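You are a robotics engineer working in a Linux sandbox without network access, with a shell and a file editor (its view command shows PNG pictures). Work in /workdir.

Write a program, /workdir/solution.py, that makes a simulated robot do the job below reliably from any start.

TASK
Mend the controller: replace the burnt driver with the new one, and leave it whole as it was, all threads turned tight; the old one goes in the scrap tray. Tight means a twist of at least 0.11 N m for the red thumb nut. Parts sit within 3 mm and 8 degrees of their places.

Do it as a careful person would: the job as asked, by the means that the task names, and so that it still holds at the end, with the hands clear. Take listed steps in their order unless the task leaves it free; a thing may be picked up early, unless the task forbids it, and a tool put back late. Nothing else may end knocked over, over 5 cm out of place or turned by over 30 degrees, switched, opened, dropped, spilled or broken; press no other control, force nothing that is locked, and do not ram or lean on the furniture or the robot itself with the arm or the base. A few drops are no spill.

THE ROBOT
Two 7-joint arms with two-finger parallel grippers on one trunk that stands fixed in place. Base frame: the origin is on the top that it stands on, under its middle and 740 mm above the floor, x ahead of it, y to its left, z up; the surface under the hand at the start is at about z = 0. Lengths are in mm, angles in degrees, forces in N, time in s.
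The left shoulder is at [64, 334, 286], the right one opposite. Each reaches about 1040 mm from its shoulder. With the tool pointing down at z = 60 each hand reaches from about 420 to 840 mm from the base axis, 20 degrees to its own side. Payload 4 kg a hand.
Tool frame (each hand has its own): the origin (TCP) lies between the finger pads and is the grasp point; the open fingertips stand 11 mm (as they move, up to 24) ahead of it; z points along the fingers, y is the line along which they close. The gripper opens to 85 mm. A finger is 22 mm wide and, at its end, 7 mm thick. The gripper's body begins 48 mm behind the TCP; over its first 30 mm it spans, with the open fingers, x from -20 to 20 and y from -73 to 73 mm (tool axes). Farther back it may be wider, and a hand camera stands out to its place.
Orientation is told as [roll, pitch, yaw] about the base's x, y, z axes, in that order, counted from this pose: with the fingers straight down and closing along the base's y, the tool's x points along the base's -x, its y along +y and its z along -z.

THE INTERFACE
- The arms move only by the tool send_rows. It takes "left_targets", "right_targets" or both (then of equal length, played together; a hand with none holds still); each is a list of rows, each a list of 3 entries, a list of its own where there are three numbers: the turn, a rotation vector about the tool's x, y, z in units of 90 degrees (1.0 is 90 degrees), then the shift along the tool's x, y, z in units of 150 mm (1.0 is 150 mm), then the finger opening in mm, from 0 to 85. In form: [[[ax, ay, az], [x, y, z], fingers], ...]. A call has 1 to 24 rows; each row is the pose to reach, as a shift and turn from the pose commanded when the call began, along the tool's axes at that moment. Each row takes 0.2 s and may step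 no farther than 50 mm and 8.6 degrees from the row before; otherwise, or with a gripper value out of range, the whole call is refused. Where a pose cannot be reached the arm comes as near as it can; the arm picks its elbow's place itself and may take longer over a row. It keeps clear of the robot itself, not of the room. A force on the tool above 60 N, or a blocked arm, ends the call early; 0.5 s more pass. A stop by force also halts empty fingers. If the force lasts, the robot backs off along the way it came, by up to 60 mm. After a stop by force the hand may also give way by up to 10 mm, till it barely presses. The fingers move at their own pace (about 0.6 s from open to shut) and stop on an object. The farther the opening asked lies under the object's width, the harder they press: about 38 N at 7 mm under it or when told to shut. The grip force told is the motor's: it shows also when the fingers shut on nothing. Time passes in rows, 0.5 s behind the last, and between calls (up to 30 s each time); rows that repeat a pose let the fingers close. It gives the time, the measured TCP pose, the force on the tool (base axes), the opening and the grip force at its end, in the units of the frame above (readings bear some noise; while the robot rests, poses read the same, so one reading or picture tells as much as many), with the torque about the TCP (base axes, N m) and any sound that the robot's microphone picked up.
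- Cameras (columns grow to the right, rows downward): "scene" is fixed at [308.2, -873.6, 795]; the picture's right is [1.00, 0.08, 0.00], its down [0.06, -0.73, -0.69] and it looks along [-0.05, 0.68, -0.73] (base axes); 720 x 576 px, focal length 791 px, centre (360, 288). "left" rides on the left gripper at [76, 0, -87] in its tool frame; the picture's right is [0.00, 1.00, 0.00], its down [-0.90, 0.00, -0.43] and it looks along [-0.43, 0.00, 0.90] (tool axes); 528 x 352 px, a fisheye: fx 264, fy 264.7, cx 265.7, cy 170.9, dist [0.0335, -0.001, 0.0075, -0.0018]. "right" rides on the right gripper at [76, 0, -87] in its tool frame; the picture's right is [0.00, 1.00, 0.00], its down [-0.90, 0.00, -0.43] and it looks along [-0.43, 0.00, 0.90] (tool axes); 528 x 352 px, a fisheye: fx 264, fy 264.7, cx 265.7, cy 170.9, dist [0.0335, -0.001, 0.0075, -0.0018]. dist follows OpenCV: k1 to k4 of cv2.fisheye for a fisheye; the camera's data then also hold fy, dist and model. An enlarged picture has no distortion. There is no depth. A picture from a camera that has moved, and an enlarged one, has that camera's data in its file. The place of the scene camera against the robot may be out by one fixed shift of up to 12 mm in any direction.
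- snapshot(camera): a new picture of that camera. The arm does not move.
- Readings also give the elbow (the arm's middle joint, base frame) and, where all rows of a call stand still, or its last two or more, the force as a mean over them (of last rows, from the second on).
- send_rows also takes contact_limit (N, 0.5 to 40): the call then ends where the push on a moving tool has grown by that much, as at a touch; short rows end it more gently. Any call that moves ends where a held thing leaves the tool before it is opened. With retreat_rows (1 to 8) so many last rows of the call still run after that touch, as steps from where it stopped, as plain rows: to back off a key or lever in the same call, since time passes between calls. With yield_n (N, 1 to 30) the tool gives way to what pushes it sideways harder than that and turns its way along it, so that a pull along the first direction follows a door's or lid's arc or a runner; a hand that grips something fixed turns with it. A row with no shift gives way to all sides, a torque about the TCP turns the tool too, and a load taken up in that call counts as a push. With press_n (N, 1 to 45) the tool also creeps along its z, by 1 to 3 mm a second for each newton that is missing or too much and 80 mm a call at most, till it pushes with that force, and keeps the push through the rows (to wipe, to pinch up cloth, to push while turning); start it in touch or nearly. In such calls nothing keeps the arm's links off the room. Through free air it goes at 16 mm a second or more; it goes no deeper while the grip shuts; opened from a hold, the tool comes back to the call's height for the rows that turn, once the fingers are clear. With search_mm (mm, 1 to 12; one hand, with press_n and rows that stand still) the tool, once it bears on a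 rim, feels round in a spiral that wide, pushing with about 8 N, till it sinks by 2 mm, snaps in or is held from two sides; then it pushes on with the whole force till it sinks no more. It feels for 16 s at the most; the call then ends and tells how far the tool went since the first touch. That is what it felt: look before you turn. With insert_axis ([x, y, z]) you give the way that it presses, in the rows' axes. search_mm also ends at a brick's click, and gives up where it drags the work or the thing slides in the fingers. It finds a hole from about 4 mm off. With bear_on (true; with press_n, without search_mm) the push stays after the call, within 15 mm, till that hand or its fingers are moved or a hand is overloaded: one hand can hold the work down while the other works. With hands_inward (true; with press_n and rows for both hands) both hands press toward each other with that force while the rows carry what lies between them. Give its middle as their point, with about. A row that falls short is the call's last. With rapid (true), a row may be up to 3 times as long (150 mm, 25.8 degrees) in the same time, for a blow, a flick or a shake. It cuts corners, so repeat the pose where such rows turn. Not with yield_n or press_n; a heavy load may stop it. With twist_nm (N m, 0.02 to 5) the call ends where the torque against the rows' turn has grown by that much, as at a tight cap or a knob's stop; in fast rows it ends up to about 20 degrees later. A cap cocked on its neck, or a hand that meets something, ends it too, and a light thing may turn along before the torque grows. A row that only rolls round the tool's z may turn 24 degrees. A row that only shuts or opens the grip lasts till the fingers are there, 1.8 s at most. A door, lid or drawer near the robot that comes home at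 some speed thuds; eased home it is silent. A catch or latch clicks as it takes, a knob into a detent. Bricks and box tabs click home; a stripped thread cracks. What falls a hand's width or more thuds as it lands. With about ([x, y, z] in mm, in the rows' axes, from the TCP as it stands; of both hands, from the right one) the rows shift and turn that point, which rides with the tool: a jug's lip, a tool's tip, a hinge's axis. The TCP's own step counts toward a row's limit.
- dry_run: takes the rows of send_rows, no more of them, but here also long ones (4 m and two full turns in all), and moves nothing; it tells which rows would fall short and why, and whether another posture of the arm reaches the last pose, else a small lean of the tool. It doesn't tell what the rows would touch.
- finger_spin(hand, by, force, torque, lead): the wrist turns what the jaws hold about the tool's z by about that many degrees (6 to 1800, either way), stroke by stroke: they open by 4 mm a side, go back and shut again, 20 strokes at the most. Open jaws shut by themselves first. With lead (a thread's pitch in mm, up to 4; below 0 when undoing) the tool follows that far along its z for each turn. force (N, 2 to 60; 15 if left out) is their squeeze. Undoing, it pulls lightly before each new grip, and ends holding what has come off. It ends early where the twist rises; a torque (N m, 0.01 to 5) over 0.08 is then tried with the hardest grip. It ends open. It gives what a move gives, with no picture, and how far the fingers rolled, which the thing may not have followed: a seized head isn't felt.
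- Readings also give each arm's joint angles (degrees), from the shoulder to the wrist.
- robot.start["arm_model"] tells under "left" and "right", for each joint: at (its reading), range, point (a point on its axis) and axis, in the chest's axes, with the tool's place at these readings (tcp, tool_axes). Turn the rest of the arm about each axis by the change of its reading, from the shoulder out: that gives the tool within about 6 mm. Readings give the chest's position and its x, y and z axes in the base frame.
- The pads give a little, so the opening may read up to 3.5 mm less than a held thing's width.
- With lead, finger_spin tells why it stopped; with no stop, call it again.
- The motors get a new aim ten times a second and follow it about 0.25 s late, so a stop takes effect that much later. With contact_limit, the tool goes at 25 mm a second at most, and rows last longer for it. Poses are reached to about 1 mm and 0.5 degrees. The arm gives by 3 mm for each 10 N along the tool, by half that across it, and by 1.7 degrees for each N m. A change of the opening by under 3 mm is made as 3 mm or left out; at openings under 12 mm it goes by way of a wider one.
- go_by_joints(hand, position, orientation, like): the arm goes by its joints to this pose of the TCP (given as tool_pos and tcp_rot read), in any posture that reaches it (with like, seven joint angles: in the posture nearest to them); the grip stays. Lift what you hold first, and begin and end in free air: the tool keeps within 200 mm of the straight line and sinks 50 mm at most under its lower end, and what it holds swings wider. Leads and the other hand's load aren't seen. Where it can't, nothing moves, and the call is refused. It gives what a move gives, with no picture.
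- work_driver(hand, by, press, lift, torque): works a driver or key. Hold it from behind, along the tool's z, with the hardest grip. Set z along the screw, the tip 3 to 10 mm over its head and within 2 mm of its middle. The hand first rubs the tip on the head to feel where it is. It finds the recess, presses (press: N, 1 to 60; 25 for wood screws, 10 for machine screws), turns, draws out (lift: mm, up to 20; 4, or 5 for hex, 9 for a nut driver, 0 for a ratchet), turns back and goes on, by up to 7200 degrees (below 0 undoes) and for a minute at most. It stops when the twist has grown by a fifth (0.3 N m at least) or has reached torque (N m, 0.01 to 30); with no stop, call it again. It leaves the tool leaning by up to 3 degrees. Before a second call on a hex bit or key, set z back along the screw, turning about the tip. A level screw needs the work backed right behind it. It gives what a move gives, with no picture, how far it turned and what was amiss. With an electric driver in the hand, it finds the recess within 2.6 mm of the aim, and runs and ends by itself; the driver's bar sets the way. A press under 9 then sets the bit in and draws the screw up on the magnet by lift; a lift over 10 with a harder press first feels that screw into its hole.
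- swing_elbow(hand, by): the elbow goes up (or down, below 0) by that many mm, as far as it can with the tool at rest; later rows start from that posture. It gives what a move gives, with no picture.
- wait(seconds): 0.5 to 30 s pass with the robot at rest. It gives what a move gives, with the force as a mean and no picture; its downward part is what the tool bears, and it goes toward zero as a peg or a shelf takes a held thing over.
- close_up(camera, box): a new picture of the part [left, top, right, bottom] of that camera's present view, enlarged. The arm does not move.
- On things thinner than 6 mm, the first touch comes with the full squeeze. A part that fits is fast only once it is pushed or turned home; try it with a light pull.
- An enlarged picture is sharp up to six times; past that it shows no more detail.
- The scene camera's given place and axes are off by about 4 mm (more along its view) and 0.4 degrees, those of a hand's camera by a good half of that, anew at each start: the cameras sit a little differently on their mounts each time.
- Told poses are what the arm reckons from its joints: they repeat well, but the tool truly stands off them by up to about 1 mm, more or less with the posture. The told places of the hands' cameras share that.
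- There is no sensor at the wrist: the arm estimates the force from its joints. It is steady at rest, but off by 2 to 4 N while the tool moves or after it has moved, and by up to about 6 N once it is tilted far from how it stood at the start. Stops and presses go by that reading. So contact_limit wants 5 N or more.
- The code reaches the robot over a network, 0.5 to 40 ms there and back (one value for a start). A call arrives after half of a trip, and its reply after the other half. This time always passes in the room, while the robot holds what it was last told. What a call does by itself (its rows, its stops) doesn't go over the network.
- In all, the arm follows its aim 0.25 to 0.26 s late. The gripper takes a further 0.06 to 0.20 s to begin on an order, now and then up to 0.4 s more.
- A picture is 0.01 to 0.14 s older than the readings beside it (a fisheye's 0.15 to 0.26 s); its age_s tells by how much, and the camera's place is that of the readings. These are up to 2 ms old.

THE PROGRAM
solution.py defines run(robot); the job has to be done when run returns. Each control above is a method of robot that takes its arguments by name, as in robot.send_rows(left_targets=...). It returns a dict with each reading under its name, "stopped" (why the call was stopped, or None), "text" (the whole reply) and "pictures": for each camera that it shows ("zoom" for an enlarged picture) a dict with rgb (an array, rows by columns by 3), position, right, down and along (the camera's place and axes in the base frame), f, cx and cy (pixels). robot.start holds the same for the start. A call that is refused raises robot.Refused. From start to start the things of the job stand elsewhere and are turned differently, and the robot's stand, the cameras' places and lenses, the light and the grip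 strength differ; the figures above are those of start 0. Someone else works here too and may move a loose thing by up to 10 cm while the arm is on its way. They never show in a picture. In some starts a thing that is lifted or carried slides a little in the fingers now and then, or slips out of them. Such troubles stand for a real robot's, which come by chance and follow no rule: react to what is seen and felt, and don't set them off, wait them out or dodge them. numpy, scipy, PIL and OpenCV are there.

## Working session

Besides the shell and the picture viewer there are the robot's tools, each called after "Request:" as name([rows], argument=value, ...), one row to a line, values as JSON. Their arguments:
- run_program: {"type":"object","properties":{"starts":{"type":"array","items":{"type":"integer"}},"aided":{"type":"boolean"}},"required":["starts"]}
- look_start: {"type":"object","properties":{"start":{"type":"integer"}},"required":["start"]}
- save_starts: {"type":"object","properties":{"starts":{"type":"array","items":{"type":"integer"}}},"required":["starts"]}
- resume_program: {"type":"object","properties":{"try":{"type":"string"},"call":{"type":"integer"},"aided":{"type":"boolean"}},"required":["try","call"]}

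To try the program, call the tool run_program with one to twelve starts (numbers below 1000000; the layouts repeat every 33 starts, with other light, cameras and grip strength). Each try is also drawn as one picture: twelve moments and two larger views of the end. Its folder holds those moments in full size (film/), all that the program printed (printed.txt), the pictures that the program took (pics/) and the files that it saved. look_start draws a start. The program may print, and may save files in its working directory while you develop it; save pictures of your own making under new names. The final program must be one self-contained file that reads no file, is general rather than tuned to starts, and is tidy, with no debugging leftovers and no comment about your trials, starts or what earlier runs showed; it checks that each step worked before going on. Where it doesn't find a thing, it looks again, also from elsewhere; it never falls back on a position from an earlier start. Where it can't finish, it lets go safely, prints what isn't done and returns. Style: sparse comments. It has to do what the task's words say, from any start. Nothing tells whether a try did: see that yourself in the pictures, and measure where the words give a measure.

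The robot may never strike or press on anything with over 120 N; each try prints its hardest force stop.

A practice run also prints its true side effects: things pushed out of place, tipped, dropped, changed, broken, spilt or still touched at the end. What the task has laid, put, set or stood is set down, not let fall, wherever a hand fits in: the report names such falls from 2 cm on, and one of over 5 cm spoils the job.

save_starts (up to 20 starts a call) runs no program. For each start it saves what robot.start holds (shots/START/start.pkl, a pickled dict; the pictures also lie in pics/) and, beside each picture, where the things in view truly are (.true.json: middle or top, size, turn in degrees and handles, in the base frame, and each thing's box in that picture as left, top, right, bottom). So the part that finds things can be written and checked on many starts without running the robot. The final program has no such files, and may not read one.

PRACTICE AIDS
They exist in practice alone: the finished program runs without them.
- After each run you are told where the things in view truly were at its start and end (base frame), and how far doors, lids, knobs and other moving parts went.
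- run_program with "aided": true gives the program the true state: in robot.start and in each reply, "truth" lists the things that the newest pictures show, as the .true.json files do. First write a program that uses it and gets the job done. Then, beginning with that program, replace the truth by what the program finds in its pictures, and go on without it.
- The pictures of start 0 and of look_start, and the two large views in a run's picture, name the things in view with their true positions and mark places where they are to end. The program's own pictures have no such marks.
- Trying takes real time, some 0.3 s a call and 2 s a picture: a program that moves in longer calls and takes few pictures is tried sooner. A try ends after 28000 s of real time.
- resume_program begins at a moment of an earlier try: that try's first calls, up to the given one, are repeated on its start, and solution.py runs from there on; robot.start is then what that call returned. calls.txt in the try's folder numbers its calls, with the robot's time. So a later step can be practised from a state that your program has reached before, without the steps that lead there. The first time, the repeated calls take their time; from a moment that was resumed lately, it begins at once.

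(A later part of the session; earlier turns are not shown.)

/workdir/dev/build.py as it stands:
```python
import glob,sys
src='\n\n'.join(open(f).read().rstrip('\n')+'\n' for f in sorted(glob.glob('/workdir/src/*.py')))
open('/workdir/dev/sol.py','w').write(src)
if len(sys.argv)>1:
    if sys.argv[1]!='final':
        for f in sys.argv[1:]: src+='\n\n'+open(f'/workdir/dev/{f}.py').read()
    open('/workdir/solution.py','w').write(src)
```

```bash
cd /workdir; cat src/7_hands.py src/8_rescue.py
```

```text
HOVER = 36.0


def place_of(frame):
    return np.array([*frame.p, frame.yaw])


def holding_stances(places, grips):
    """The hand's stances for grips (stances in a thing's frame) on it at places (x, y, z, yaw)."""
    places, grips = np.atleast_2d(places), np.atleast_2d(grips)
    out = grips[:, :1] * heading(places[:, 3]) + grips[:, 1:2] * heading(places[:, 3] + 90) + grips[:, 2:3] * UP
    return np.column_stack([places[:, :3] + out, places[:, 3] + grips[:, 3], 0 * places[:, 3] + grips[:, 4]])


def turned_places(points, step=15):
    return np.array([(*point, yaw) for point in np.atleast_2d(points) for yaw in range(0, 360, step)])


def is_bump(stopped):
    return bool(stopped) and ("force" in stopped or "blocked" in stopped)


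class Hands(Sight):
    """Moves the arms about, picks things up and sets them down."""

    def travel(self, arm, goal, order=None):
        goal = np.array(goal, float)
        order = arm.order if order is None else order
        opening = max(order, arm.read("opening"))
        for count in range(5):
            if count < 3 and arm.is_wound():
                self.unwind(arm)
            target = arm.frame_at(goal)
            if apart(arm.frame, target) < 12 and length(rotvec_of(target.R @ arm.frame.R.T)) < 12:
                stopped = arm.line(target, order=order)
            else:
                stopped = self.follow(arm, self.room.route(arm, goal, opening), order)
            self.check_hold(arm)
            if length(arm.read("wrist_force")) > 18 or is_bump(stopped):
                arm.rise(HOVER)
                break
            arm.raise_elbow(10 if stopped else 22)
            arm.settle(0.3)
            leeway = 3 if goal[2] < TRAVEL_HEIGHT else 12
            there = length(arm.frame.p - target.p) < leeway and length(rotvec_of(target.R @ arm.frame.R.T)) < 2
            if there and (count > 1 or not arm.is_wound()):
                return
        raise Trouble(f"the {arm.side} arm does not get there")

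    def follow(self, arm, path, order):
        """Plays a route in pieces, so that the elbow can be raised between them."""
        steps = wrap(np.diff(arm.polar(np.vstack([arm.stance, path])), axis=0))
        turning = np.abs(steps * (1, 0, 0, 1, 1.5)).max(1).sum()
        pieces = int(max(np.ceil(turning / 70), np.ceil(len(path) / 24)))
        for k, piece in enumerate(np.array_split(path, pieces)):
            if k:
                arm.raise_elbow()
            frames = arm.spaced([arm.frame_at(stance) for stance in piece])
            for first in range(0, len(frames), 24):
                part = frames[first:first + 24]
                high = np.maximum.accumulate([frame.p[2] > TRAVEL_HEIGHT - 5 for frame in part])
                way = [arm.frame] + part
                stopped = arm.send(part, [order if clear else arm.order for clear in high])
                if is_bump(stopped):
                    self.room.note_bump(arm)
                    arm.line(way[max(np.argmin([length(frame.p - arm.frame.p) for frame in way]) - 2, 0)])
                if stopped:
                    return stopped
            arm.settle(0.3)
        return None

    def unwind(self, arm):
        """Turns drifted joints back, high up and with the upper arm upright, so that the hand hardly moves."""
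        turn, _, _, twist, _ = arm.here
        asides = np.arange(-40, 41, 10)
        polars = [(turn + aside, FOREARM + 45, REST_HEIGHT, np.clip(twist, -100, 100), 0) for aside in asides]
        stances = arm.unpolar(np.array(polars))
        scores = np.minimum(self.room.clearance(arm, stances, 85, arm.load, others=True), 40) - np.abs(asides) / 2
        with contextlib.suppress(Trouble, self.robot.Refused):
            self.follow(arm, self.room.route(arm, stances[scores.argmax()], 85), arm.order)
            if arm.frame.p[2] > REST_HEIGHT - 30:
                arm.raise_elbow(5)
                arm.go_upright(stances[scores.argmax()])
        self.check_hold(arm)

    def rest(self, arm, taken):
        """Puts an arm up where it is clear of these spheres, without passing a wall or the camera's post."""
        now = arm.here
        turns = np.arange(-150, 151, 10)
        polars = np.array([now] + [(turn, radius, REST_HEIGHT, np.clip(now[3], -140, 140), 0)
                                   for turn in turns for radius in (260, 350, 440, 530)])
        stances = arm.unpolar(polars)
        hand, links, _ = arm.balls_at(stances, 85)
        room = self.room.clearance(arm, stances, 85, others=True)
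        gap = np.minimum(gap_between(links, taken), 100)
        scores = gap_between(hand, taken) + gap + 6 * np.minimum(np.minimum(room, gap), 30)
        scores -= 0.6 * np.abs(polars[:, 0] - now[0]) + 0.1 * np.abs(polars[:, 1] - 350) + 1000 * (room < 0)
        for barred in turns[self.room.clearance(arm, stances[1:], 85).reshape(len(turns), -1).max(1) < 5]:
            scores -= 400 * ((polars[:, 0] - barred) * (now[0] - barred) < 0)
        scores[0] += 45 if now[2] > REST_HEIGHT - 20 else -np.inf
        for _ in range(5):
            try:
                if scores.argmax():
                    self.travel(arm, stances[scores.argmax()])
                return
            except Trouble:
                scores -= 1000 * (np.abs(polars[:, 0] - polars[scores.argmax(), 0]) < 35)
        raise Trouble(f"the {arm.side} arm cannot get out of the way")

    def move(self, arm, goal, order=None):
        """Travels to a stance, after sending the other arm away from the route and the work."""
        way = arm.unpolar(np.linspace(arm.here, arm.polar(goal), 10))
        way[:, 2] = np.maximum(way[:, 2], TRAVEL_HEIGHT)
        work = [(*thing.frame.p[:2], z, 90) for thing in self.things if thing.frame for z in (150, 350)]
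        self.rest(self.room.partner(arm), np.vstack([*arm.balls_at(way, 85)[2], *work]))
        if arm.needs_calibrating and arm.frame.p[2] > TRAVEL_HEIGHT - 15:
            self.calibrate(arm)
        self.travel(arm, goal, order)
        if arm.needs_calibrating and order:
            self.calibrate(arm)
            arm.fingers(order)

    def effort(self, arm, stances):
        """About how many seconds it takes to get there."""
        change = np.abs(arm.polar(stances) - arm.here)
        partner_at_work = self.room.partner(arm).frame.p[2] < REST_HEIGHT - 20
        return change[:, 0] / 30 + change[:, 3] / 25 + length(change[:, 1:3]) / 180 + 6 * partner_at_work

    def scout(self, points, normal=UP):
        """Takes a hand's camera to where it sees most of these points."""
        points = points[::len(points) // 80 + 1]
        choices = []
        for arm in [arm for arm in self.arms if arm.load] or self.arms:
            stances, shares = self.room.lookouts(arm, points, normal)
            if len(stances):
                crowded = self.room.clearance(arm, stances, 85, others=True) < 10
                scores = shares - 0.012 * self.effort(arm, stances) - 0.25 * crowded * (1 + len(arm.failed))
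                choices.append((scores.max(), arm, stances[scores.argmax()]))
        if not choices:
            raise Trouble("no hand can get a view there")
        _, arm, stance = max(choices, key=lambda choice: choice[0])
        self.hover(arm, stance, height=0)
        return self.hand_view(arm)

    def viewpoints(self, arms, point, tours, yaws=()):
        """An arm and the stances of one tour, a list of offsets from the point along the hand's axes."""
        choices = []
        for arm, tour in itertools.product(arms, tours):
            stances = [holding_stances(turned_places(point * (1, 1, 0)), (*xy, TRAVEL_HEIGHT, 0, 0)) for xy in tour]
            room = np.min([self.room.clearance(arm, one, 85, arm.load, lean=5) for one in stances], 0)
            cost = self.effort(arm, stances[0]) + 15 * sum(map(arm.has_failed, stances))
            cost += np.min([np.abs(wrap(stances[0][:, 3] - yaw)) for yaw in yaws] or [0], 0) / 12
            choices += zip(np.minimum(room, 22) - cost, itertools.repeat(arm), zip(*stances))
        return max(choices, key=lambda choice: choice[0])[1:]

    def locate(self, thing, arm=None):
        """Looks for a thing round its last place, then from elsewhere, then all over the table."""
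        room = self.room
        room.seen[:] = False
        if arm and arm.frame.p[2] < TRAVEL_HEIGHT - 5:
            self.travel(arm, np.r_[arm.stance[:2], TRAVEL_HEIGHT, arm.stance[3:]])
        views = ([self.hand_view(arm)] if arm else []) + [self.scene_view()]
        centre = (thing.frame or self.controller.frame or level(200, 0)).p * (1, 1, 0)
        for span in (150, 150, 300, 300, 450, 450, 600, 600) if thing.frame else (350, 350, 450, 450, 600, 600):
            if found := self.spot(thing, views, span + 100 * (not thing.astray) if thing.frame else 750):
                thing.frame = found
                return
            near = length(room.cells - centre) < span
            unseen = [cell for cell in room.cells[near & ~room.seen][::5] if room.on_table(cell, 20)]
            views = [self.scout(np.vstack(unseen + [room.cells[near][::60]]))]
        raise Trouble(f"the {thing.name} is nowhere to be seen")

    def rate(self, arm, thing, stances, slack=0):
        """The room for working at these stances, coming from above."""
        beside = thing if stances[:, 2].max() < 30 else None
        lifted = np.column_stack([stances[:, :2], np.full(len(stances), TRAVEL_HEIGHT), stances[:, 3:]])
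        low = self.room.clearance(arm, stances, thing.opening, thing, lean=2.5, beside=beside, slack=slack)
        high = self.room.clearance(arm, lifted, thing.opening, thing, slack=slack)
        return np.minimum(low, high) - 30 * arm.has_failed(stances)

    def grips(self, thing, pitches=(0,), yaws=None):
        x, y, z = thing.handle
        return np.array([(x, y, z + 0.13 * abs(pitch), yaw, pitch)
                         for yaw in yaws or thing.grip_yaws for pitch in pitches])

    def onward(self, arm, thing, grips, goals):
        """For each grip, the most room that it leaves at any of the goals for this arm."""
        if goals is None:
            return np.full(len(grips), np.inf)
        if arm not in goals:
            return np.full(len(grips), -np.inf)
        return np.array([self.rate(arm, thing, holding_stances(goals[arm], grip)).max() for grip in grips])

    def choose_grip(self, thing, goals):
        """An arm and a grip for the thing, and whether they also serve at its goal."""
        loose = thing.frame.p[2] < 8
        yaws = range(0, 360, 90) if loose and isinstance(thing, Driver) else None
        leaning = self.grips(thing, range(-24, 25, 3) if loose else range(-6, 7, 2), yaws)
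        for grips, ends, slack in ((self.grips(thing), goals, 0), *((leaning, None, slack) for slack in (0, 7, 15))):
            stances = holding_stances(place_of(thing.frame), grips)
            choices = []
            for arm in self.arms:
                room = np.minimum(self.rate(arm, thing, stances, slack), self.onward(arm, thing, grips, ends))
                scores = np.minimum(room, 18) - self.effort(arm, stances) - 0.8 * np.abs(grips[:, 4])
                choices += [(score, arm, grip) for score, grip, gap in zip(scores, grips, room) if gap > 0]
            if choices:
                return *max(choices, key=lambda choice: choice[0])[1:], ends is goals
        raise Trouble(f"neither hand can get at the {thing.name}")

    def hover(self, arm, stance, order=None, height=HOVER):
        try:
            self.move(arm, stance + (0, 0, height, 0, 0), order)
        except Trouble:
            arm.failed.append(stance)
            raise

    def approach(self, thing, choose):
        """Brings an open hand over the thing, until it is seen to be right under it."""
        for _ in range(7):
            arm, grip, *more = choose()
            expected, stance = thing.frame, holding_stances(place_of(thing.frame), grip)[0]
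            self.hover(arm, stance, thing.opening)
            if not self.measure(thing, arm):
                self.find_again(thing, arm)
                if apart(thing.frame, expected) < 12:
                    arm.failed.append(stance)
                    if not thing.fitted:
                        thing.astray = True
                        break
            elif apart(thing.frame, expected) < 6 and abs(wrap(thing.frame.yaw - expected.yaw)) < 8:
                return arm, grip, *more
        raise Trouble(f"the {thing.name} cannot be made out")

    def find_again(self, thing, arm):
        sought, before = self.controller if thing.fitted else thing, self.controller.frame
        self.locate(sought, arm)
        self.carry_fitted(self.controller.frame @ before.inverse())

    def carry_fitted(self, motion):
        """What sits on the controller moves with it."""
        for thing in self.things:
            if thing.fitted:
                thing.frame = motion @ thing.frame

    def descend(self, arm, thing, stance, start):
        target = arm.frame_at(stance)
        stopped = arm.line(target.shifted(start * UP)) or arm.line(target, 4, contact_limit=9)
        if arm.frame.p[2] > target.p[2] + 2:
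            arm.failed.append(stance)
            arm.rise(HOVER)
            raise Trouble(f"the fingers {'met something at' if stopped else 'do not reach'} the {thing.name}")

    def go_down_to(self, arm, thing, grip):
        self.descend(arm, thing, holding_stances(place_of(thing.frame), grip)[0], thing.size[2] - grip[2] + 9)

    def grasp(self, arm, thing, squeeze=None):
        opening = arm.order
        arm.fingers(thing.squeeze if squeeze is None else squeeze)
        if not arm.grips(thing):
            arm.fingers(opening)
            arm.rise(HOVER)
            raise Trouble(f"the fingers missed the {thing.name}")
        arm.load, thing.held = thing, arm.frame.inverse() @ thing.frame
        if thing is not self.burnt and not thing.astray:
            self.measure_held(arm, resting_at=thing.frame.p[2])

    def check_hold(self, arm):
        thing = arm.load
        if thing and not arm.grips(thing):
            fallen = arm.frame @ thing.held
            thing.frame, thing.held, thing.astray, arm.load = level(*fallen.p[:2], 0, fallen.yaw), None, True, None
            raise Trouble(f"the {thing.name} slipped out")

    def fetch(self, thing, goals):
        """Gets the thing into a hand that can take it to one of the goals, by way of the table if need be."""
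        for _ in range(4):
            arm, grip, serves = self.approach(thing, lambda: self.choose_grip(thing, goals))
            self.go_down_to(arm, thing, grip)
            self.grasp(arm, thing)
            self.lift(arm)
            if serves:
                return arm
            self.put_aside(arm, self.takers(thing, goals))
        raise Trouble(f"the {thing.name} cannot be brought to its place")

    def lift(self, arm):
        """Raises a load that sits on something, or that has fallen and so should be light."""
        thing = arm.load
        if thing.astray or thing.frame.p[2] > 8:
            if arm.rise(24, 3, contact_limit=9 if thing.astray else 30) and arm.grips(thing):
                self.let_go(arm, thing.frame)
                raise Trouble(f"the {thing.name} does not come loose")
        self.check_hold(arm)

    def bare_places(self, arm, thing):
        """Places (x, y, z, yaw) in the arm's reach where the thing can stand, and how inconvenient each is."""
        points = self.room.cells[::3, ::3].reshape(-1, 3)
        points = points[(self.room.bareness(points, thing) > 40) & (np.abs(arm.radius(points) - 475) < 260)]
        points = points[np.argsort(length(points - self.controller.frame.p))]
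        places = turned_places(np.vstack([points[:300], points[300::4]]), 20).reshape(-1, 4)
        spare = np.min([self.room.bareness(places[:, :3] + x * heading(places[:, 3]), thing) - radius
                        for x, radius in thing.footprint], 0)
        if not (spare > 0).any():
            raise Trouble(f"there is no room for the {thing.name}")
        cost = length(places[:, :3] - self.controller.frame.p) / 15 - np.minimum(spare, 20) / 2.5
        for foot in (0, *(one.shoulder[:2] for one in self.arms)):
            cost += 10 * ramp(length(places[:, :2] - foot), 240, 140)
        return places[spare > 0], cost[spare > 0]

    def takers(self, thing, goals):
        """The arms and grips with which the thing can be taken on to the goals."""
        grips = self.grips(thing)
        return [(arm, [grip]) for arm in self.arms
                for grip in grips[self.onward(arm, thing, grips, goals) > 0][::len(grips) // 4 or 1]]

    def put_aside(self, arm, takers=None):
        """Sets the load down on bare table; with takers, where one of them has room for all its grips."""
        thing = arm.load
        self.scene_view()
        places, cost = self.bare_places(arm, thing)
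        stances = holding_stances(places, stance_of(thing.held.inverse()))
        room = self.rate(arm, thing, stances)
        if takers is not None:
            rooms = [np.min([self.rate(taker, thing, holding_stances(places, grip)) for grip in grips], 0)
                     for taker, grips in takers]
            room = np.minimum(room, np.max(rooms or [0 * room], 0))
        if room.max() <= 0:
            raise Trouble(f"there is no room for the {thing.name}")
        best = np.where(room > 0, np.minimum(room, 20) - cost - self.effort(arm, stances), -np.inf).argmax()
        self.set_down(arm, level(*places[best]))

    def holding_at(self, arm, frame):
        """The hand's stance that puts its load at this frame."""
        return stance_of(frame @ arm.load.held.inverse())

    def lower(self, arm, frame, start=12.0, force=6.0, beyond=4.0, step=1.5):
        """Eases the load down to a frame until it bears; gives how far above that it stopped."""
        target = arm.frame_at(self.holding_at(arm, frame))
        arm.line(target.shifted(start * UP))
        self.check_hold(arm)
        arm.line(target.shifted(-beyond * UP), step, contact_limit=force)
        self.check_hold(arm)
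        return arm.measured().p[2] - target.p[2]

    def rest_on(self, arm, frame):
        stance = self.holding_at(arm, frame)
        self.hover(arm, stance, height=16)
        sag = arm.load.size[2] - arm.load.handle[2]
        if not -6 < self.lower(arm, frame, beyond=10) < sag + 6:
            arm.failed.append(stance)
            arm.rise(HOVER)
            raise Trouble(f"the {arm.load.name} finds no footing there")

    def set_down(self, arm, frame):
        self.rest_on(arm, frame)
        self.let_go(arm, frame)

    def let_go(self, arm, frame):
        thing = arm.load
        arm.fingers(max(thing.opening, arm.read("opening") + 12))
        thing.frame, thing.held, arm.load = frame, None, None
        arm.rise(HOVER, 18)
        arm.settle()
PITCH_RANGE = (-42, 50)
FINGERTIPS = lattice((-11, 11), 0, -4)
# Half the hood's width as it lies, the point to grip, the squeeze, and the roll that tips it over.
HOOD_ON_SIDE, HOOD_ON_BACK = (20, (0, 0, 43), 34, 57), (28, (0, -27, 32), 0, 72)


class Rescue(Hands):
    """Picks up a part that has fallen, however it lies, and stands it upright on bare table."""

    def inspect(self, thing):
        """Looks from above and from aslant to find how high the thing lies, then how it is turned; tells if it can."""
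        rough, views, sightings = thing.frame, [], []
        across = (rough.yaw - 90, rough.yaw + 90) if thing is self.hood else ()
        arm, stances = self.viewpoints(self.arms, rough.p, [[(55 if across else 76, 0), (-45, 0)]], across)
        for stance in stances:
            self.hover(arm, stance, 85, height=0)
            view = arm.picture(np.vstack([level(*rough.p[:2], z, rough.yaw)(thing.box(12)) for z in (0, 56)]))
            views.append(self.room.mask_robot(view, arm).without(self.lookalikes(thing)))
        for z in range(0, 64, 8):
            thing.frame = level(*rough.p[:2], z, rough.yaw)
            above, aslant = (self.spot(thing, [view], 60, least=0.2) for view in views)
            if above:
                sightings.append((apart(above, aslant) if aslant else 12 + z, above))
        frame = sightings and lie_of(thing, views, min(sightings, key=lambda one: one[0])[1])
        thing.frame = frame or rough
        if not frame:
            arm.failed.append(stances[0])
        return bool(frame)

    def seek(self, thing):
        """Finds a fallen thing, passing over what only looks like it."""
        last, thing.decoys = level(*thing.frame.p[:2], 0, thing.frame.yaw), []
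        for _ in range(4):
            thing.frame = last
            self.locate(thing, min(self.arms, key=lambda arm: apart(arm.frame, last)))
            with contextlib.suppress(Trouble):
                if self.inspect(thing):
                    return
            thing.decoys.append(thing.frame)
        thing.frame = last
        raise Trouble(f"the {thing.name} cannot be made out")

    def pick_fallen(self, thing, goals=None):
        """Grips a thing as it lies, so that it will be set down more upright unless it is bound for goals."""
        choices = []
        for arm in self.arms:
            useless = self.onward(arm, thing, self.grips(thing), goals).max() <= 0
            for (stance, pitch), aside in itertools.product(tipped_grips(thing), (0, -7, 7)):
                stance = stance + np.r_[aside * heading(stance[3]), 0, 0]
                room = self.rate(arm, thing, stance[None])[0]
                if pitch == stance[4] or room > 4 and goals is None and not aside:
                    cost = self.effort(arm, stance[None])[0] / 3 + 15 * useless + 25 * (pitch == stance[4])
                    choices.append((min(room, 18) + 3 * min(room, 0) - cost - abs(aside), arm, stance, pitch))
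        _, arm, stance, pitch = max(choices, key=lambda choice: choice[0])
        width = np.ptp(thing.frame(thing.corners) @ heading(stance[3] + 90))
        self.hover(arm, stance, min(1.1 * width + 9, 85), height=1.5 * thing.size[2] + 15)
        self.descend(arm, thing, stance, thing.size[2] + 9)
        self.grasp(arm, thing, min(width, thing.size[1]) - 5)
        self.lift(arm)
        # From here on the load counts as upright at the final pitch, with its foot at the lowest point.
        upright = Frame(thing.held(thing.middle), spin((0, -pitch, 0)))
        lowest = upright.inverse()(np.vstack([thing.held(thing.corners), FINGERTIPS]))[:, 2].min()
        thing.held = upright @ Frame(lowest * UP)
        return arm

    def choose_roll(self, hood, half, point, roll):
        """An arm, the frame of the lying hood with y the way that it will tip, the grip and a place for that."""
        middle, choices = hood.frame(20 * UP), []
        yaws = hood.frame.yaw + np.array([0, 180])
        yaws = yaws[heading(yaws + 90) @ hood.frame.R[:, 2] < 0.5]
        for arm, yaw, side in itertools.product(self.arms, yaws, (1, -1)):
            lying, grip = level(*middle - (48 - half) * UP, yaw), (*point, 90 - 90 * side, 0)
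            stance = holding_stances(place_of(lying), grip)
            places, cost = self.bare_places(arm, hood)
            swept = [holding_stances(places, corner)[:, :3] for corner in lattice((-68, 0, 68), (-48, 48), 0, 0, 0)]
            cost -= 2 * np.minimum(self.room.bareness(np.array(swept), hood).min(0), 36)
            places = holding_stances(places, (0, half - 48, 0, 0, 0))[:, :4]
            rolled = holding_stances(places, (*tipping(half, roll)(point), *grip[3:]))
            rolled = np.column_stack([rolled, np.full(len(places), -side * roll)])
            room = np.minimum(self.rate(arm, hood, holding_stances(places, grip)), self.rate(arm, hood, stance, 15))
            room = np.minimum(room, self.room.clearance(arm, rolled, 56, lean=2.5, beside=hood))
            scores = np.minimum(room, 20) - cost / 3 - self.effort(arm, stance) / 3 - 100 * (room <= 0)
            choices.append((scores.max(), arm, lying, stance[0], level(*places[scores.argmax()])))
        score, *choice = max(choices, key=lambda choice: choice[0])
        if score < -70:
            raise Trouble("there is no room to turn the hood over")
        return choice

    def roll_over(self, hood):
        """Takes the hood to bare table and tips it over an edge: from its back to its side, or from that upright."""
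        half, point, squeeze, roll = HOOD_ON_BACK if hood.frame.tilt > 135 else HOOD_ON_SIDE
        arm, lying, stance, place = self.choose_roll(hood, half, point, roll)
        self.hover(arm, stance, squeeze + 32)
        self.descend(arm, hood, stance, 26)
        self.grasp(arm, hood, squeeze)
        hood.held = arm.frame.inverse() @ lying
        self.rest_on(arm, place)
        start = arm.frame.shifted(2 * UP)
        for angles in np.split(np.linspace(0, roll, 15), 3):
            arm.send([place @ tipping(half, angle) @ place.inverse() @ start for angle in angles])
        arm.fingers(56)
        hood.frame, hood.held, arm.load = place @ level(0, 48), None, None
        arm.line(arm.frame.shifted(34 * place.R[:, 1]), 4)
        arm.rise(70)
        arm.line(Frame(arm.frame.p, start.R))

    def retrieve(self, thing):
        flips = [(arm, lattice(0, 0, 12, yaw, PITCH_RANGE)) for arm in self.arms for yaw in (0, 180)]
        for _ in range(8):
            self.seek(thing)
            frame = thing.frame
            others = [other for other in self.things if other is not thing and other.frame]
            free = not any(other.covers(frame.p) or thing.covers(other.frame.p) for other in others)
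            if free and frame.tilt < 4 and frame.p[2] < 5:
                thing.frame, thing.astray, thing.decoys = level(*frame.p[:2], 0, frame.yaw), False, []
                return
            if thing is self.hood and frame.tilt > 50:
                self.roll_over(thing)
            else:
                self.put_aside(self.pick_fallen(thing), flips if frame.tilt > 35 else None)
        raise Trouble(f"the {thing.name} cannot be stood up again")


def tipping(half, angle):
    return level(0, half) @ Frame((0, 0, 0), spin((-angle, 0, 0))) @ level(0, -half)


def lie_of(thing, views, place):
    """Tries every way that a thing can lie at a place; gives the best frame, or None if none fits."""
    lies = [(tip, 0) for tip in thing.tips] + [(tip, 6) for tip in thing.leans if place.p[2] > 0 or thing.pattern]
    below = views[0].at_height(views[0].project(place(thing.middle)), thing.middle[2])
    results = []
    for (tip, lean), yaw in itertools.product(lies, thing.yaws):
        R = spin((place.yaw + yaw) * UP) @ Rotation.from_euler("xyz", tip, degrees=True).as_matrix()
        frame = Frame((place(thing.middle) if lean else below) - R @ thing.middle, R)
        lowest = frame(thing.corners)[:, 2].min()
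        frame = frame if lean and lowest > 0 else frame.shifted(-lowest * UP)
        for view in views * 2 if thing.pattern else ():
            frame, _ = fit(view, thing.parts_in(view, frame), frame, (5, 5, lean, lean, lean, 5), (10, 6))
        first, share = fit(views[0], thing.parts_in(views[0], frame), frame, (4, 4, 0.05, lean, lean, 10))
        second, more = fit(views[1], thing.parts_in(views[1], first), first, (0.5, 0.5, 3, lean, lean, 2))
        score = share + more + thing.evidence(views[0], first) + thing.evidence(views[1], second) - lean / 40
        frame = second if lean else first
        results.append((score + min(frame(thing.corners)[:, 2].min(), 0) / 8, share, frame))
    score, share, frame = max(results, key=lambda result: result[0])
    return frame if score > 1.3 and share > 0.4 else None


def tipped_grips(thing):
    """Stances that grip a thing as it lies, each with a pitch of the hand at which it can rest again."""
    frame = thing.frame
    centre, floor = frame(thing.middle), max(frame(thing.corners)[:, 2].min(), 0)
    across = heading(np.array(thing.grip_axes)) @ frame.R.T
    for axis in across[np.abs(across[:, 2]) < np.abs(across[:, 2]).min() + 0.1]:
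        yaw = bearing(axis) - 90
        tipped = np.degrees(np.arctan2(frame.R[:, 2] @ heading(yaw), frame.R[2, 2]))
        for turn in (0, -tipped, tipped) if abs(tipped) > 170 else (0, tipped):
            pitch = np.clip(turn if abs(turn) < 30 else turn * 0.56, *PITCH_RANGE)
            sine, cosine = np.sin(np.radians(pitch)), np.cos(np.radians(pitch))
            x, y, z = centre - 4.5 * sine * heading(yaw) - 4 * cosine * UP
            lowest = floor + 1.2 + 4 * cosine + 11 * abs(sine)
            final = np.clip(pitch - turn, *PITCH_RANGE)
            top = (spin((final - pitch) * heading(yaw + 90)) @ frame.R)[2]
            if turn == 0 or top[2] > 0.7 or (spin(thing.tips)[:, 2] @ top).max() > 0.93:
                yield np.array([x, y, max(z, lowest), yaw, pitch]), final
```

```bash
cd /workdir; python3 dev/build.py hook hooddrops; cd dev; cat t63.out | cut -c1-600; (OMP_NUM_THREADS=1 nohup python3 t63.py cur wide offs > t63.out 2>&1 &) ; cd ..; cat src/9_job.py
```

```text
old Counter({'ok': 81, 'rej': 25, 'FALSE': 8, 'none': 7, 'WRONG': 6}) 709
   [('030:24#0205', 'FALSE'), ('030:28#0112', 'FALSE'), ('030:28#0184', 'WRONG'), ('030:44#0119', 'none'), ('030:44#0161', 'WRONG'), ('030:44#0174', 'FALSE'), ('031:19#0112', 'WRONG'), ('031:2#0250', 'none'), ('031:28#0126', 'FALSE'), ('031:44#0146', 'FALSE'), ('031:44#0171', 'none'), ('031:44#0232', 'FALSE'), ('031:44#0297', 'FALSE'), ('031:44#0311', 'FALSE'), ('032:56#0189', 'none'), ('032:56#0199', 'WRONG'), ('045:144#0115', 'WRONG'), ('045:149#0155', 'none'), ('045:149#0164', 'none'), ('045:149#0196', 'WRONG'), ('045:149#0217', 'none')]
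STROKE_ROW = 22.5
STROKE_OPENING, TIGHTENING_GRIP = 29, 12
AIMS = np.array([(0, 0), (0, 0), (1, 0), (-1, 0), (0, 1), (0, -1)])


class Job(Rescue):
    """The steps of the repair. Each looks at how things stand, so it can be tried again."""

    def __init__(self, robot):
        super().__init__(robot)
        self.socket_x = self.hood_yaw = None
        self.slid = np.zeros(3)

    def survey(self):
        for arm in self.arms:
            arm.line(arm.frame_at(np.r_[arm.stance[:2], max(arm.stance[2], REST_HEIGHT), arm.stance[3], 0]))
            arm.settle()
        room, controller, scene = self.room, self.controller, self.scene_view()
        views = [self.hand_view(arm) for arm in self.arms] + [scene]
        self.find_leaflet(views)
        self.find(controller, views)
        views.insert(0, self.scout(controller.frame(lattice((-110, 0, 110), (-110, 0, 110), 0))))
        self.align_scene(scene, views[0])
        self.measure_leaflet(views)
        room.map_anew(views)
        self.find(self.tray, views)
        self.find(self.spare, views)
        self.hood_yaw = controller.frame.yaw
        self.hood.frame = self.hood_seat()
        for nut in self.nuts:
            nut.frame = self.nut_seat(nut)

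    def find(self, thing, views):
        thing.frame = self.spot(thing, views, 750) or self.spot(thing, views[-1:], 750)
        if thing.frame is None:
            self.locate(thing)

    def face_leaflet(self, frame):
        points = on_leaflet(lattice((-180, -60, 60, 180), (-150, 20, 120)))
        return self.scout(frame(points), frame.R @ (0, -0.88, 0.47))

    def find_leaflet(self, views):
        """Looks by turns at what is not yet seen and at the likeliest place."""
        room = self.room
        room.seen[:] = False
        for count in range(9):
            guesses = []
            # A view from behind speaks against the leaflet, so each view is also tried alone.
            for some in [views] + [[view] for view in (views[:1] if count else views)]:
                leaflet, score = match(some, LEAFLET_PATTERN, (150, 0, 0), 700, range(0, 360, 4), 8)
                if score > 0.4:
                    room.leaflet = leaflet
                    return room.map_anew(views)
                guesses.append(leaflet)
            unknown = room.cells[~room.table & ~room.seen & (length(room.cells - (150, 0, 0)) < 450)]
            views.insert(0, self.face_leaflet(guesses[0]) if count % 2 or not len(unknown) else self.scout(unknown))
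        raise Trouble("the leaflet is nowhere to be seen")

    def measure_leaflet(self, views):
        room, yaws = self.room, self.room.leaflet.yaw + np.arange(-4, 5, 2)
        for _ in range(3):
            leaflet, score = match(views[:1], LEAFLET_PATTERN, room.leaflet.p, 60, yaws)
            if score > 0.4:
                break
            views.insert(0, self.face_leaflet(room.leaflet))
        else:
            leaflet, _ = match(views, LEAFLET_PATTERN, room.leaflet.p, 60, yaws)
        room.leaflet, room.lowest = leaflet, -np.inf

    def align_scene(self, scene, view):
        """A hand's camera is better placed than the scene's, and tells how far that one is out across its view."""
        near, far = (self.spot(self.controller, [one], 70) for one in (view, scene))
        self.controller.frame = near or self.controller.frame
        if near and far:
            ray, shift = near.p - scene.camera.p, near.p - far.p
            shift -= ray * (ray @ shift) / (ray @ ray)
            if length(shift) < 25:
                self.scene_shift += shift
                scene.camera = scene.camera.shifted(shift)

    def hood_seat(self):
        """The hood goes back the way round that it came off."""
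        frame = self.controller.frame
        return level(*frame.p[:2], HOOD_SEAT, self.hood_yaw + wrap(frame.yaw - self.hood_yaw, 180))

    def nut_seat(self, nut):
        return self.hood_seat() @ level(nut.stud_x, 0, NUT_SEAT - HOOD_SEAT)

    def socket(self):
        return self.controller.frame @ level(self.socket_x, 0, DRIVER_SEAT)

    def stroke_room(self, arm, nut, seat):
        """The middle yaw and the half angle of the longest stroke that the arm can make, and its worth."""
        toward = bearing(seat.p - arm.shoulder) + 180
        for half in (67.5, 45, 33, 22.5):
            swept = np.linspace(-half, half, 9)
            yaws = toward + np.arange(half - 150, 151 - half, 10)
            places = lattice(*seat.p, np.add.outer(yaws, swept).ravel())
            stances, swings = holding_stances(places, (*nut.handle, 0, 0)), np.tile(0.8 * np.abs(swept) + 10, len(yaws))
            room = self.room.clearance(arm, stances, STROKE_OPENING, lean=2.5, swing=swings).reshape(-1, 9).min(1)
            room = np.minimum(room, self.rate(arm, nut, stances[4::9]))
            scores = np.minimum(room, 18) - np.abs(yaws - toward) / 20 - 100 * (room < 2)
            if scores.max() > -50:
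                return yaws[scores.argmax()], half, half / 3 + scores.max()
        return toward, 0, -np.inf

    def choose_stroke(self, nut, seat):
        choices = []
        for arm in self.arms:
            yaw, half, worth = self.stroke_room(arm, nut, seat)
            grip = np.array([*nut.handle, yaw - seat.yaw, 0])
            cramped = 8 * ramp(length(seat.p[:2] - arm.shoulder[:2]), 330, 230)
            effort = self.effort(arm, holding_stances(place_of(seat), grip))[0]
            choices.append((worth - cramped - effort / 2, arm, grip, half))
        worth, *choice = max(choices, key=lambda choice: choice[0])
        if np.isinf(worth):
            raise Trouble("neither hand has room to turn a thumb nut")
        return choice

    def stroke(self, arm, axis, half, rise, squeeze, **options):
        """Lets go of a nut, turns back, grips it and turns it from -half to half while it rises."""
        def sweep_to(begin, end, z_begin, z_end):
            n = int(max(np.ceil(abs(end - begin) / STROKE_ROW - 0.05), 1))
            steps = np.linspace((z_begin, begin), (z_end, end), n + 1)[1:]
            return [axis @ level(0, 0, z, turn) for z, turn in steps]

        now = axis.inverse() @ arm.frame
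        axis = arm.frame @ level(0, 0, -now.p[2], -now.yaw)
        back = sweep_to(now.yaw, -half, now.p[2], 0)
        forth = sweep_to(-half, half, 0, rise)
        frames = [arm.frame] + back + [back[-1]] * 2
        orders = [STROKE_OPENING] * (len(frames) - 1) + [squeeze]
        if options:
            return arm.send(frames, orders) or arm.send(forth, **options)
        return arm.send(frames + forth, orders + [squeeze] * len(forth))

    def centred(self, arm, nut, axis):
        """Opens the fingers and gives the axis for the next strokes, where the nut is seen to be."""
        # After letting go, the arm springs back to its aim only once it moves.
        arm.send([arm.frame, arm.frame.shifted(UP), arm.frame], [STROKE_OPENING] * 3)
        arm.settle(0.3)
        nut.frame = level(*axis.p[:2], nut.frame.p[2], nut.frame.yaw)
        if not self.measure(nut, arm, doubt=6) or apart(nut.frame, axis) > 6:
            arm.rise(HOVER)
            raise Trouble("a thumb nut is no longer between the fingers")
        axis = Frame(nut.frame(nut.handle), axis.R)
        arm.line(axis @ level(0, 0, 0, (axis.inverse() @ arm.frame).yaw))
        return axis

    def holds_fast(self, arm, nut, force):
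        """Tries to lift a gripped nut; tells whether its thread keeps it down."""
        height = arm.frame.p[2]
        return arm.rise(12, 1.5, contact_limit=force) and arm.grips(nut) and arm.frame.p[2] < height + 4

    def unscrew(self, nut):
        if not nut.fitted:
            return
        self.make_room()
        nut.frame = level(*self.nut_seat(nut).p[:2], nut.frame.p[2])
        arm, grip, half = self.approach(nut, lambda: self.choose_stroke(nut, nut.frame))
        self.go_down_to(arm, nut, grip)
        axis, height, turns = arm.frame, nut.frame.p[2] - NUT_SEAT, half / 180
        for count in range(1, int(13 / turns)):
            rise = np.clip(THREAD_LENGTH + 0.3 - height, 0, THREAD_PITCH * turns)
            self.stroke(arm, axis, half, rise, TIGHTENING_GRIP if count < 3 else nut.squeeze)
            height += THREAD_PITCH * turns
            axis, nut.frame = axis.shifted(rise * UP), nut.frame.shifted(rise * UP)
            if height > THREAD_LENGTH + 0.3 and arm.grips(nut):
                gripped = arm.frame
                if not arm.rise(12, 1.5, contact_limit=7) and arm.grips(nut):
                    arm.load, nut.held = nut, Frame(-np.array(nut.handle))
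                    return self.put_aside(arm)
                arm.fingers(STROKE_OPENING)
                arm.line(gripped)
            if count * turns % 1.5 < turns or not arm.grips(nut):
                axis = self.centred(arm, nut, axis)
        arm.fingers(nut.opening)
        raise Trouble("a thumb nut does not come off")

    def grip_hood(self):
        hood = self.hood
        hood.frame = self.hood_seat()
        arm, grip, _ = self.approach(hood, lambda: self.choose_grip(hood, None))
        self.controller.frame = hood.frame.shifted(-HOOD_SEAT * UP)
        self.go_down_to(arm, hood, grip)
        self.grasp(arm, hood)
        return arm

    def slide(self, shift):
        """Draws the controller over the table by its hood."""
        arm = self.grip_hood()
        start = arm.frame
        arm.line(start.shifted(shift), 4, contact_limit=25)
        motion = level(*(arm.frame.p - start.p)[:2])
        self.let_go(arm, self.hood.frame)
        self.carry_fitted(motion)
        self.controller.frame, self.slid = motion @ self.controller.frame, self.slid + motion.p

    def make_room(self):
        """Slides the controller a little if it stands where a nut cannot be turned."""
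        def worth(shift):
            return min(max(self.stroke_room(arm, nut, self.nut_seat(nut).shifted(shift))[2] for arm in self.arms)
                       for nut in self.nuts) - length(shift) / 2

        if np.isinf(worth(0 * UP)):
            outline = self.controller.frame(lattice(np.linspace(-78, 78, 5), (-42, 0, 42), 0))
            shifts = [far * heading(angle) for far in (35, 50, 70) for angle in range(0, 360, 30)]
            shifts = [shift for shift in shifts if self.room.bareness(outline + shift, self.controller).min() > 8]
            if shifts:
                self.slide(max(shifts, key=worth))

    def slide_back(self):
        if length(self.slid) > 20:
            self.slide(-self.slid * (1 - 12 / length(self.slid)))

    def take_off_hood(self):
        self.controller.pattern = HOODED_PATTERN
        if self.hood.fitted:
            arm = self.grip_hood()
            self.lift(arm)
            self.put_aside(arm)
        self.controller.pattern = OPEN_PATTERN

    def look_at_controller(self, arms, tours, yaws=()):
        for _ in range(5):
            arm, (stance,) = self.viewpoints(arms, self.controller.frame.p, tours, yaws)
            self.move(arm, stance, None if arm.load else 85)
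            # Only the open controller shows which way round it stands.
            if self.measure(self.controller, arm, either_way=self.socket_x is None):
                return arm
            arm.failed.append(stance)
            self.locate(self.controller, arm)
        raise Trouble("the controller cannot be made out")

    def find_burnt(self):
        arm = self.look_at_controller(self.arms, [[(45, 0)]])
        sinks = [self.controller.frame(lattice(x + np.linspace(-6, 6, 9), (-2, 2.5, 7), 40)) for x in SOCKETS_X]
        view = arm.picture(np.vstack(sinks), border=30)
        purple = np.array([votes([view], "purple", sink).mean() for sink in sinks])
        if np.sort(purple)[1] - purple.min() < 0.5:
            raise Trouble("no driver looks burnt")
        self.socket_x = SOCKETS_X[purple.argmin()]

    def tray_goals(self):
        return dict.fromkeys(self.arms, turned_places(self.tray.frame(lattice((-20, 0, 20), 0, 4)), 30))

    def pull_burnt(self):
        burnt, controller = self.burnt, self.controller
        for _ in range(5):
            burnt.frame = self.socket()
            arm, grip, _ = self.choose_grip(burnt, self.tray_goals())
            self.hover(arm, holding_stances(place_of(burnt.frame), grip)[0], burnt.opening)
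            if not self.measure(controller, arm, doubt=-15):
                self.locate(controller, arm)
            elif apart(self.socket(), burnt.frame) < 6:
                burnt.frame = self.socket()
                self.go_down_to(arm, burnt, grip)
                self.grasp(arm, burnt)
                self.lift(arm)
                controller.filled.remove(self.socket_x)
                return arm
        raise Trouble("the controller cannot be made out")

    def take_burnt(self):
        if self.socket_x in self.controller.filled:
            return self.pull_burnt()
        if self.burnt.astray:
            self.seek(self.burnt)
            return self.pick_fallen(self.burnt, self.tray_goals())
        return self.fetch(self.burnt, self.tray_goals())

    def scrap_burnt(self):
        burnt, arm = self.burnt, self.take_burnt()
        for _ in range(6):
            places = self.tray_goals()[arm]
            stances = holding_stances(places, stance_of(burnt.held.inverse()))
            room = self.rate(arm, burnt, stances)
            if room.max() <= 0:
                self.put_aside(arm, self.takers(burnt, self.tray_goals()))
                arm = self.take_burnt()
                continue
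            best = (np.minimum(room, 15) - self.effort(arm, stances) - 100 * (room <= 0)).argmax()
            self.hover(arm, stances[best], height=TRAVEL_HEIGHT - stances[best, 2])
            expected = self.tray.frame
            self.locate(self.tray, arm)
            if apart(self.tray.frame, expected) < 10:
                return self.set_down(arm, level(*places[best]).shifted(self.tray.frame.p - expected.p))
        raise Trouble("the scrap tray cannot be reached")

    def bring_over(self, arm, stance, height, doubt):
        """Carries the load over its place on the controller, following that if it has moved."""
        for _ in range(5):
            expected = stance()
            self.hover(arm, expected, height=height)
            if not self.measure(self.controller, arm, doubt):
                self.find_again(self.controller, arm)
            elif length(stance()[:2] - expected[:2]) < 6:
                return self.measure_held(arm)
        raise Trouble("the controller cannot be made out")

    def touch_socket(self, arm, aim):
        """Sets the driver's pins on the socket, until one picture shows both in line."""
        for start in (7, 2, 2, 2, 2, 2):
            short = self.lower(arm, self.socket() @ level(*aim, PIN_LENGTH), start, force=5, beyond=8)
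            if short < -4:
                return
            if short > 0.8:
                # A stop may leave the hand a little above the touch.
                arm.rise(-min(short, 2))
            self.measure_both(arm, self.socket()(lattice((-34, 34), (-24, 42), 0)), DRIVER_SEAT + PIN_LENGTH)
            if np.abs((self.socket().inverse() @ arm.frame @ self.spare.held).p[:2] - aim).max() < 0.45:
                return

    def fit_spare(self):
        spare, controller = self.spare, self.controller
        arm = self.fetch(spare, dict.fromkeys(self.arms, place_of(self.socket())))
        self.bring_over(arm, lambda: self.holding_at(arm, self.socket()), 50, -15)
        arm.line(arm.frame_at(self.holding_at(arm, self.socket())).shifted(26 * UP))
        arm.rise(-13, 5, contact_limit=8)
        for count, aim in enumerate(AIMS * 0.8):
            self.touch_socket(arm, aim)
            arm.rise(-33, 1.5, contact_limit=34 if count else 29)
            self.check_hold(arm)
            if "snap" in arm.reply["text"]:
                break
            arm.rise(3)
        else:
            arm.rise(30)
            raise Trouble("the new driver does not go in")
        controller.filled.append(self.socket_x)
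        self.let_go(arm, self.socket())
        self.measure(controller, arm, doubt=-15)

    def put_on_hood(self):
        hood = self.hood
        arm = self.fetch(hood, dict.fromkeys(self.arms, place_of(self.hood_seat())))
        known = self.controller.frame
        self.look_at_controller([arm], [[(35, -115)], [(35, 115)]], [self.holding_at(arm, self.hood_seat())[3]])
        if apart(known, self.controller.frame) < 9 and abs(wrap(known.yaw - self.controller.frame.yaw)) < 3:
            self.controller.frame = known
        self.hover(arm, self.holding_at(arm, self.hood_seat()), height=60)
        self.measure_both(arm, (arm.frame @ hood.held)(hood.box(10)))
        short = self.lower(arm, self.hood_seat().shifted(18 * UP), start=38, force=7, beyond=0, step=5)
        for aim in AIMS * 1.5 if short < 3 else ():
            self.measure_both(arm, (arm.frame @ hood.held)(hood.box(15)))
            if self.lower(arm, self.hood_seat() @ level(*aim), start=17, force=8) < 2.5:
                self.controller.pattern = HOODED_PATTERN
                return self.let_go(arm, self.hood_seat())
            arm.line(arm.frame.shifted((HOOD_SEAT + 18 - (arm.frame @ hood.held).p[2]) * UP))
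        arm.rise(50)
        raise Trouble("the hood does not go on")

    def start_nut(self, arm, nut):
        """Turns a nut onto its stud under a light push, and keeps hold of it until it stands a light pull."""
        def stance():
            seat = self.nut_seat(nut)
            return np.r_[seat(nut.handle), self.stroke_room(arm, nut, seat)[0], 0]

        for aim in AIMS * 1.5:
            self.bring_over(arm, stance, 30, 0)
            nut.held = Frame(nut.held.p)
            start = level(*self.find_stud(arm, self.nut_seat(nut)) + (*aim, THREAD_LENGTH), arm.stance[3])
            self.lower(arm, start, start=9, force=5)
            for stir, turns in ((0, range(7, 29, 7)), (1.2, range(3, 43, 3))):
                stirred = [stir * heading(10 * turn) * (turn < turns[-1]) for turn in turns]
                arm.send([arm.frame @ level(*shift, -turn) for shift, turn in zip(stirred, turns)], press_n=5)
                self.check_hold(arm)
                if (arm.frame @ nut.held).p[2] < start.p[2] + 1:
                    break
            if self.holds_fast(arm, nut, 5):
                nut.frame, nut.held, arm.load = start, None, None
                return
        raise Trouble("a thumb nut does not go over its stud")

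    def screw_on(self, nut):
        self.make_room()
        if not nut.fitted:
            arm = self.choose_stroke(nut, self.nut_seat(nut))[0]
            self.fetch(nut, {arm: turned_places(self.nut_seat(nut).p)})
            self.start_nut(arm, nut)
        else:
            arm, grip, _ = self.approach(nut, lambda: self.choose_stroke(nut, nut.frame))
            self.go_down_to(arm, nut, grip)
        yaw, half, _ = self.stroke_room(arm, nut, nut.frame)
        axis = self.centred(arm, nut, arm.frame_at(np.r_[nut.frame(nut.handle), yaw, 0]))
        tight = self.run_down(arm, nut, axis, max(half, STROKE_ROW))
        arm.fingers(nut.opening)
        arm.rise(HOVER)
        if not tight:
            self.unscrew(nut)
            raise Trouble("a thumb nut does not run down its thread")

    def run_down(self, arm, nut, axis, half):
        """Turns a nut until it is tight, and tells whether it got so.

        The torque reading is noisy, so the nut must balk several times running; more if it has made too few turns.
        """
        turns, balks = half / 180, 0
        for count in range(1, int(8 / turns) + 14):
            height = nut.frame.p[2] - NUT_SEAT
            stopped = self.stroke(arm, axis, -half, -min(height, THREAD_PITCH * turns), TIGHTENING_GRIP, twist_nm=0.25)
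            turned = half - (axis.inverse() @ arm.frame).yaw
            balks = balks + 1 if stopped and turned < 45 else 0
            if not balks:
                sunk = min(height, THREAD_PITCH * turned / 360) * UP
                axis, nut.frame = axis.shifted(-sunk), nut.frame.shifted(-sunk)
            if count * turns % 1.5 < turns or stopped or not arm.grips(nut):
                axis = self.centred(arm, nut, axis)
            if balks >= (2 if height < 0.1 else 4) and height < 1.5 and self.nip_up(arm, nut, axis):
                return True
            if balks >= 9:
                break
        return False

    def nip_up(self, arm, nut, axis):
        """Twists a seated nut until the fingers slip, and lets go without easing back; tells whether it is tight."""
        def twist(steps):
            readings = []
            for _ in range(steps):
                arm.send([arm.frame @ level(0, 0, 0, -turn) for turn in (3.5, 7)])
                readings.append(arm.read("wrist_torque")[2])
            return np.mean(readings)

        begin = axis @ level(0, 0, 0, STROKE_ROW)
        arm.line(begin)
        idle = twist(4)
        arm.line(begin)
        arm.fingers(TIGHTENING_GRIP)
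        twist(1)
        tight = twist(5) - idle > TIGHT and arm.grips(nut)
        arm.fingers(STROKE_OPENING)
        return tight

    def withdraw(self):
        work = np.array([(*thing.frame.p, 90) for thing in self.things if thing.frame] or [(0, 0, 0, 0)])
        for arm in sorted(self.arms, key=lambda arm: arm.frame.p[2]):
            self.rest(arm, work)

    def steps(self):
        first, second = self.nuts
        return [("find the parts", self.survey),
                ("take off the first thumb nut", lambda: self.unscrew(first)),
                ("take off the second thumb nut", lambda: self.unscrew(second)),
                ("take off the hood", self.take_off_hood),
                ("find the burnt driver", self.find_burnt),
                ("put the burnt driver in the scrap tray", self.scrap_burnt),
                ("fit the new driver", self.fit_spare),
                ("put the hood back", self.put_on_hood),
                ("tighten the second thumb nut", lambda: self.screw_on(second)),
                ("tighten the first thumb nut", lambda: self.screw_on(first)),
                ("slide the controller back", self.slide_back),
                ("take the hands away", self.withdraw)]

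    def tidy_up(self):
        """After trouble: sets down what is held and picks up what has fallen."""
        for arm in self.arms:
            self.check_hold(arm)
            if arm.load:
                self.put_aside(arm)
        for thing in self.things:
            if thing.astray and thing is not self.burnt:
                self.retrieve(thing)

    def attempt(self, name, step):
        for arm in self.arms:
            arm.failed = []
        for _ in range(6):
            try:
                self.tidy_up()
                step()
                return True
            except Exception as trouble:
                print(f"{name}: {trouble}")
        return False

    def ease_down(self, arm):
        """Lowers a load where it is until it bears, and lets go."""
        for _ in range(30):
            if arm.frame.p[2] < 5 or arm.rise(-min(arm.frame.p[2] - 4, 70), 3, contact_limit=8):
                break
        self.let_go(arm, arm.frame @ arm.load.held)

    def give_up(self):
        """Sets any load down, lets go and takes the hands away."""
        for arm, put_down in itertools.product(self.arms, (self.put_aside, self.ease_down)):
                if arm.load:
                    put_down(arm)
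                elif arm.read("finger_force") > 5:
                    arm.fingers(min(arm.read("opening") + 12, 85))
            self.withdraw()


def run(robot):
    job = Job(robot)
    steps = job.steps()
    while steps and job.attempt(*steps[0]):
        steps.pop(0)
    if steps:
        job.give_up()
    print("Not done: " + "; ".join(name for name, _ in steps) if steps else "The controller is mended.")
```

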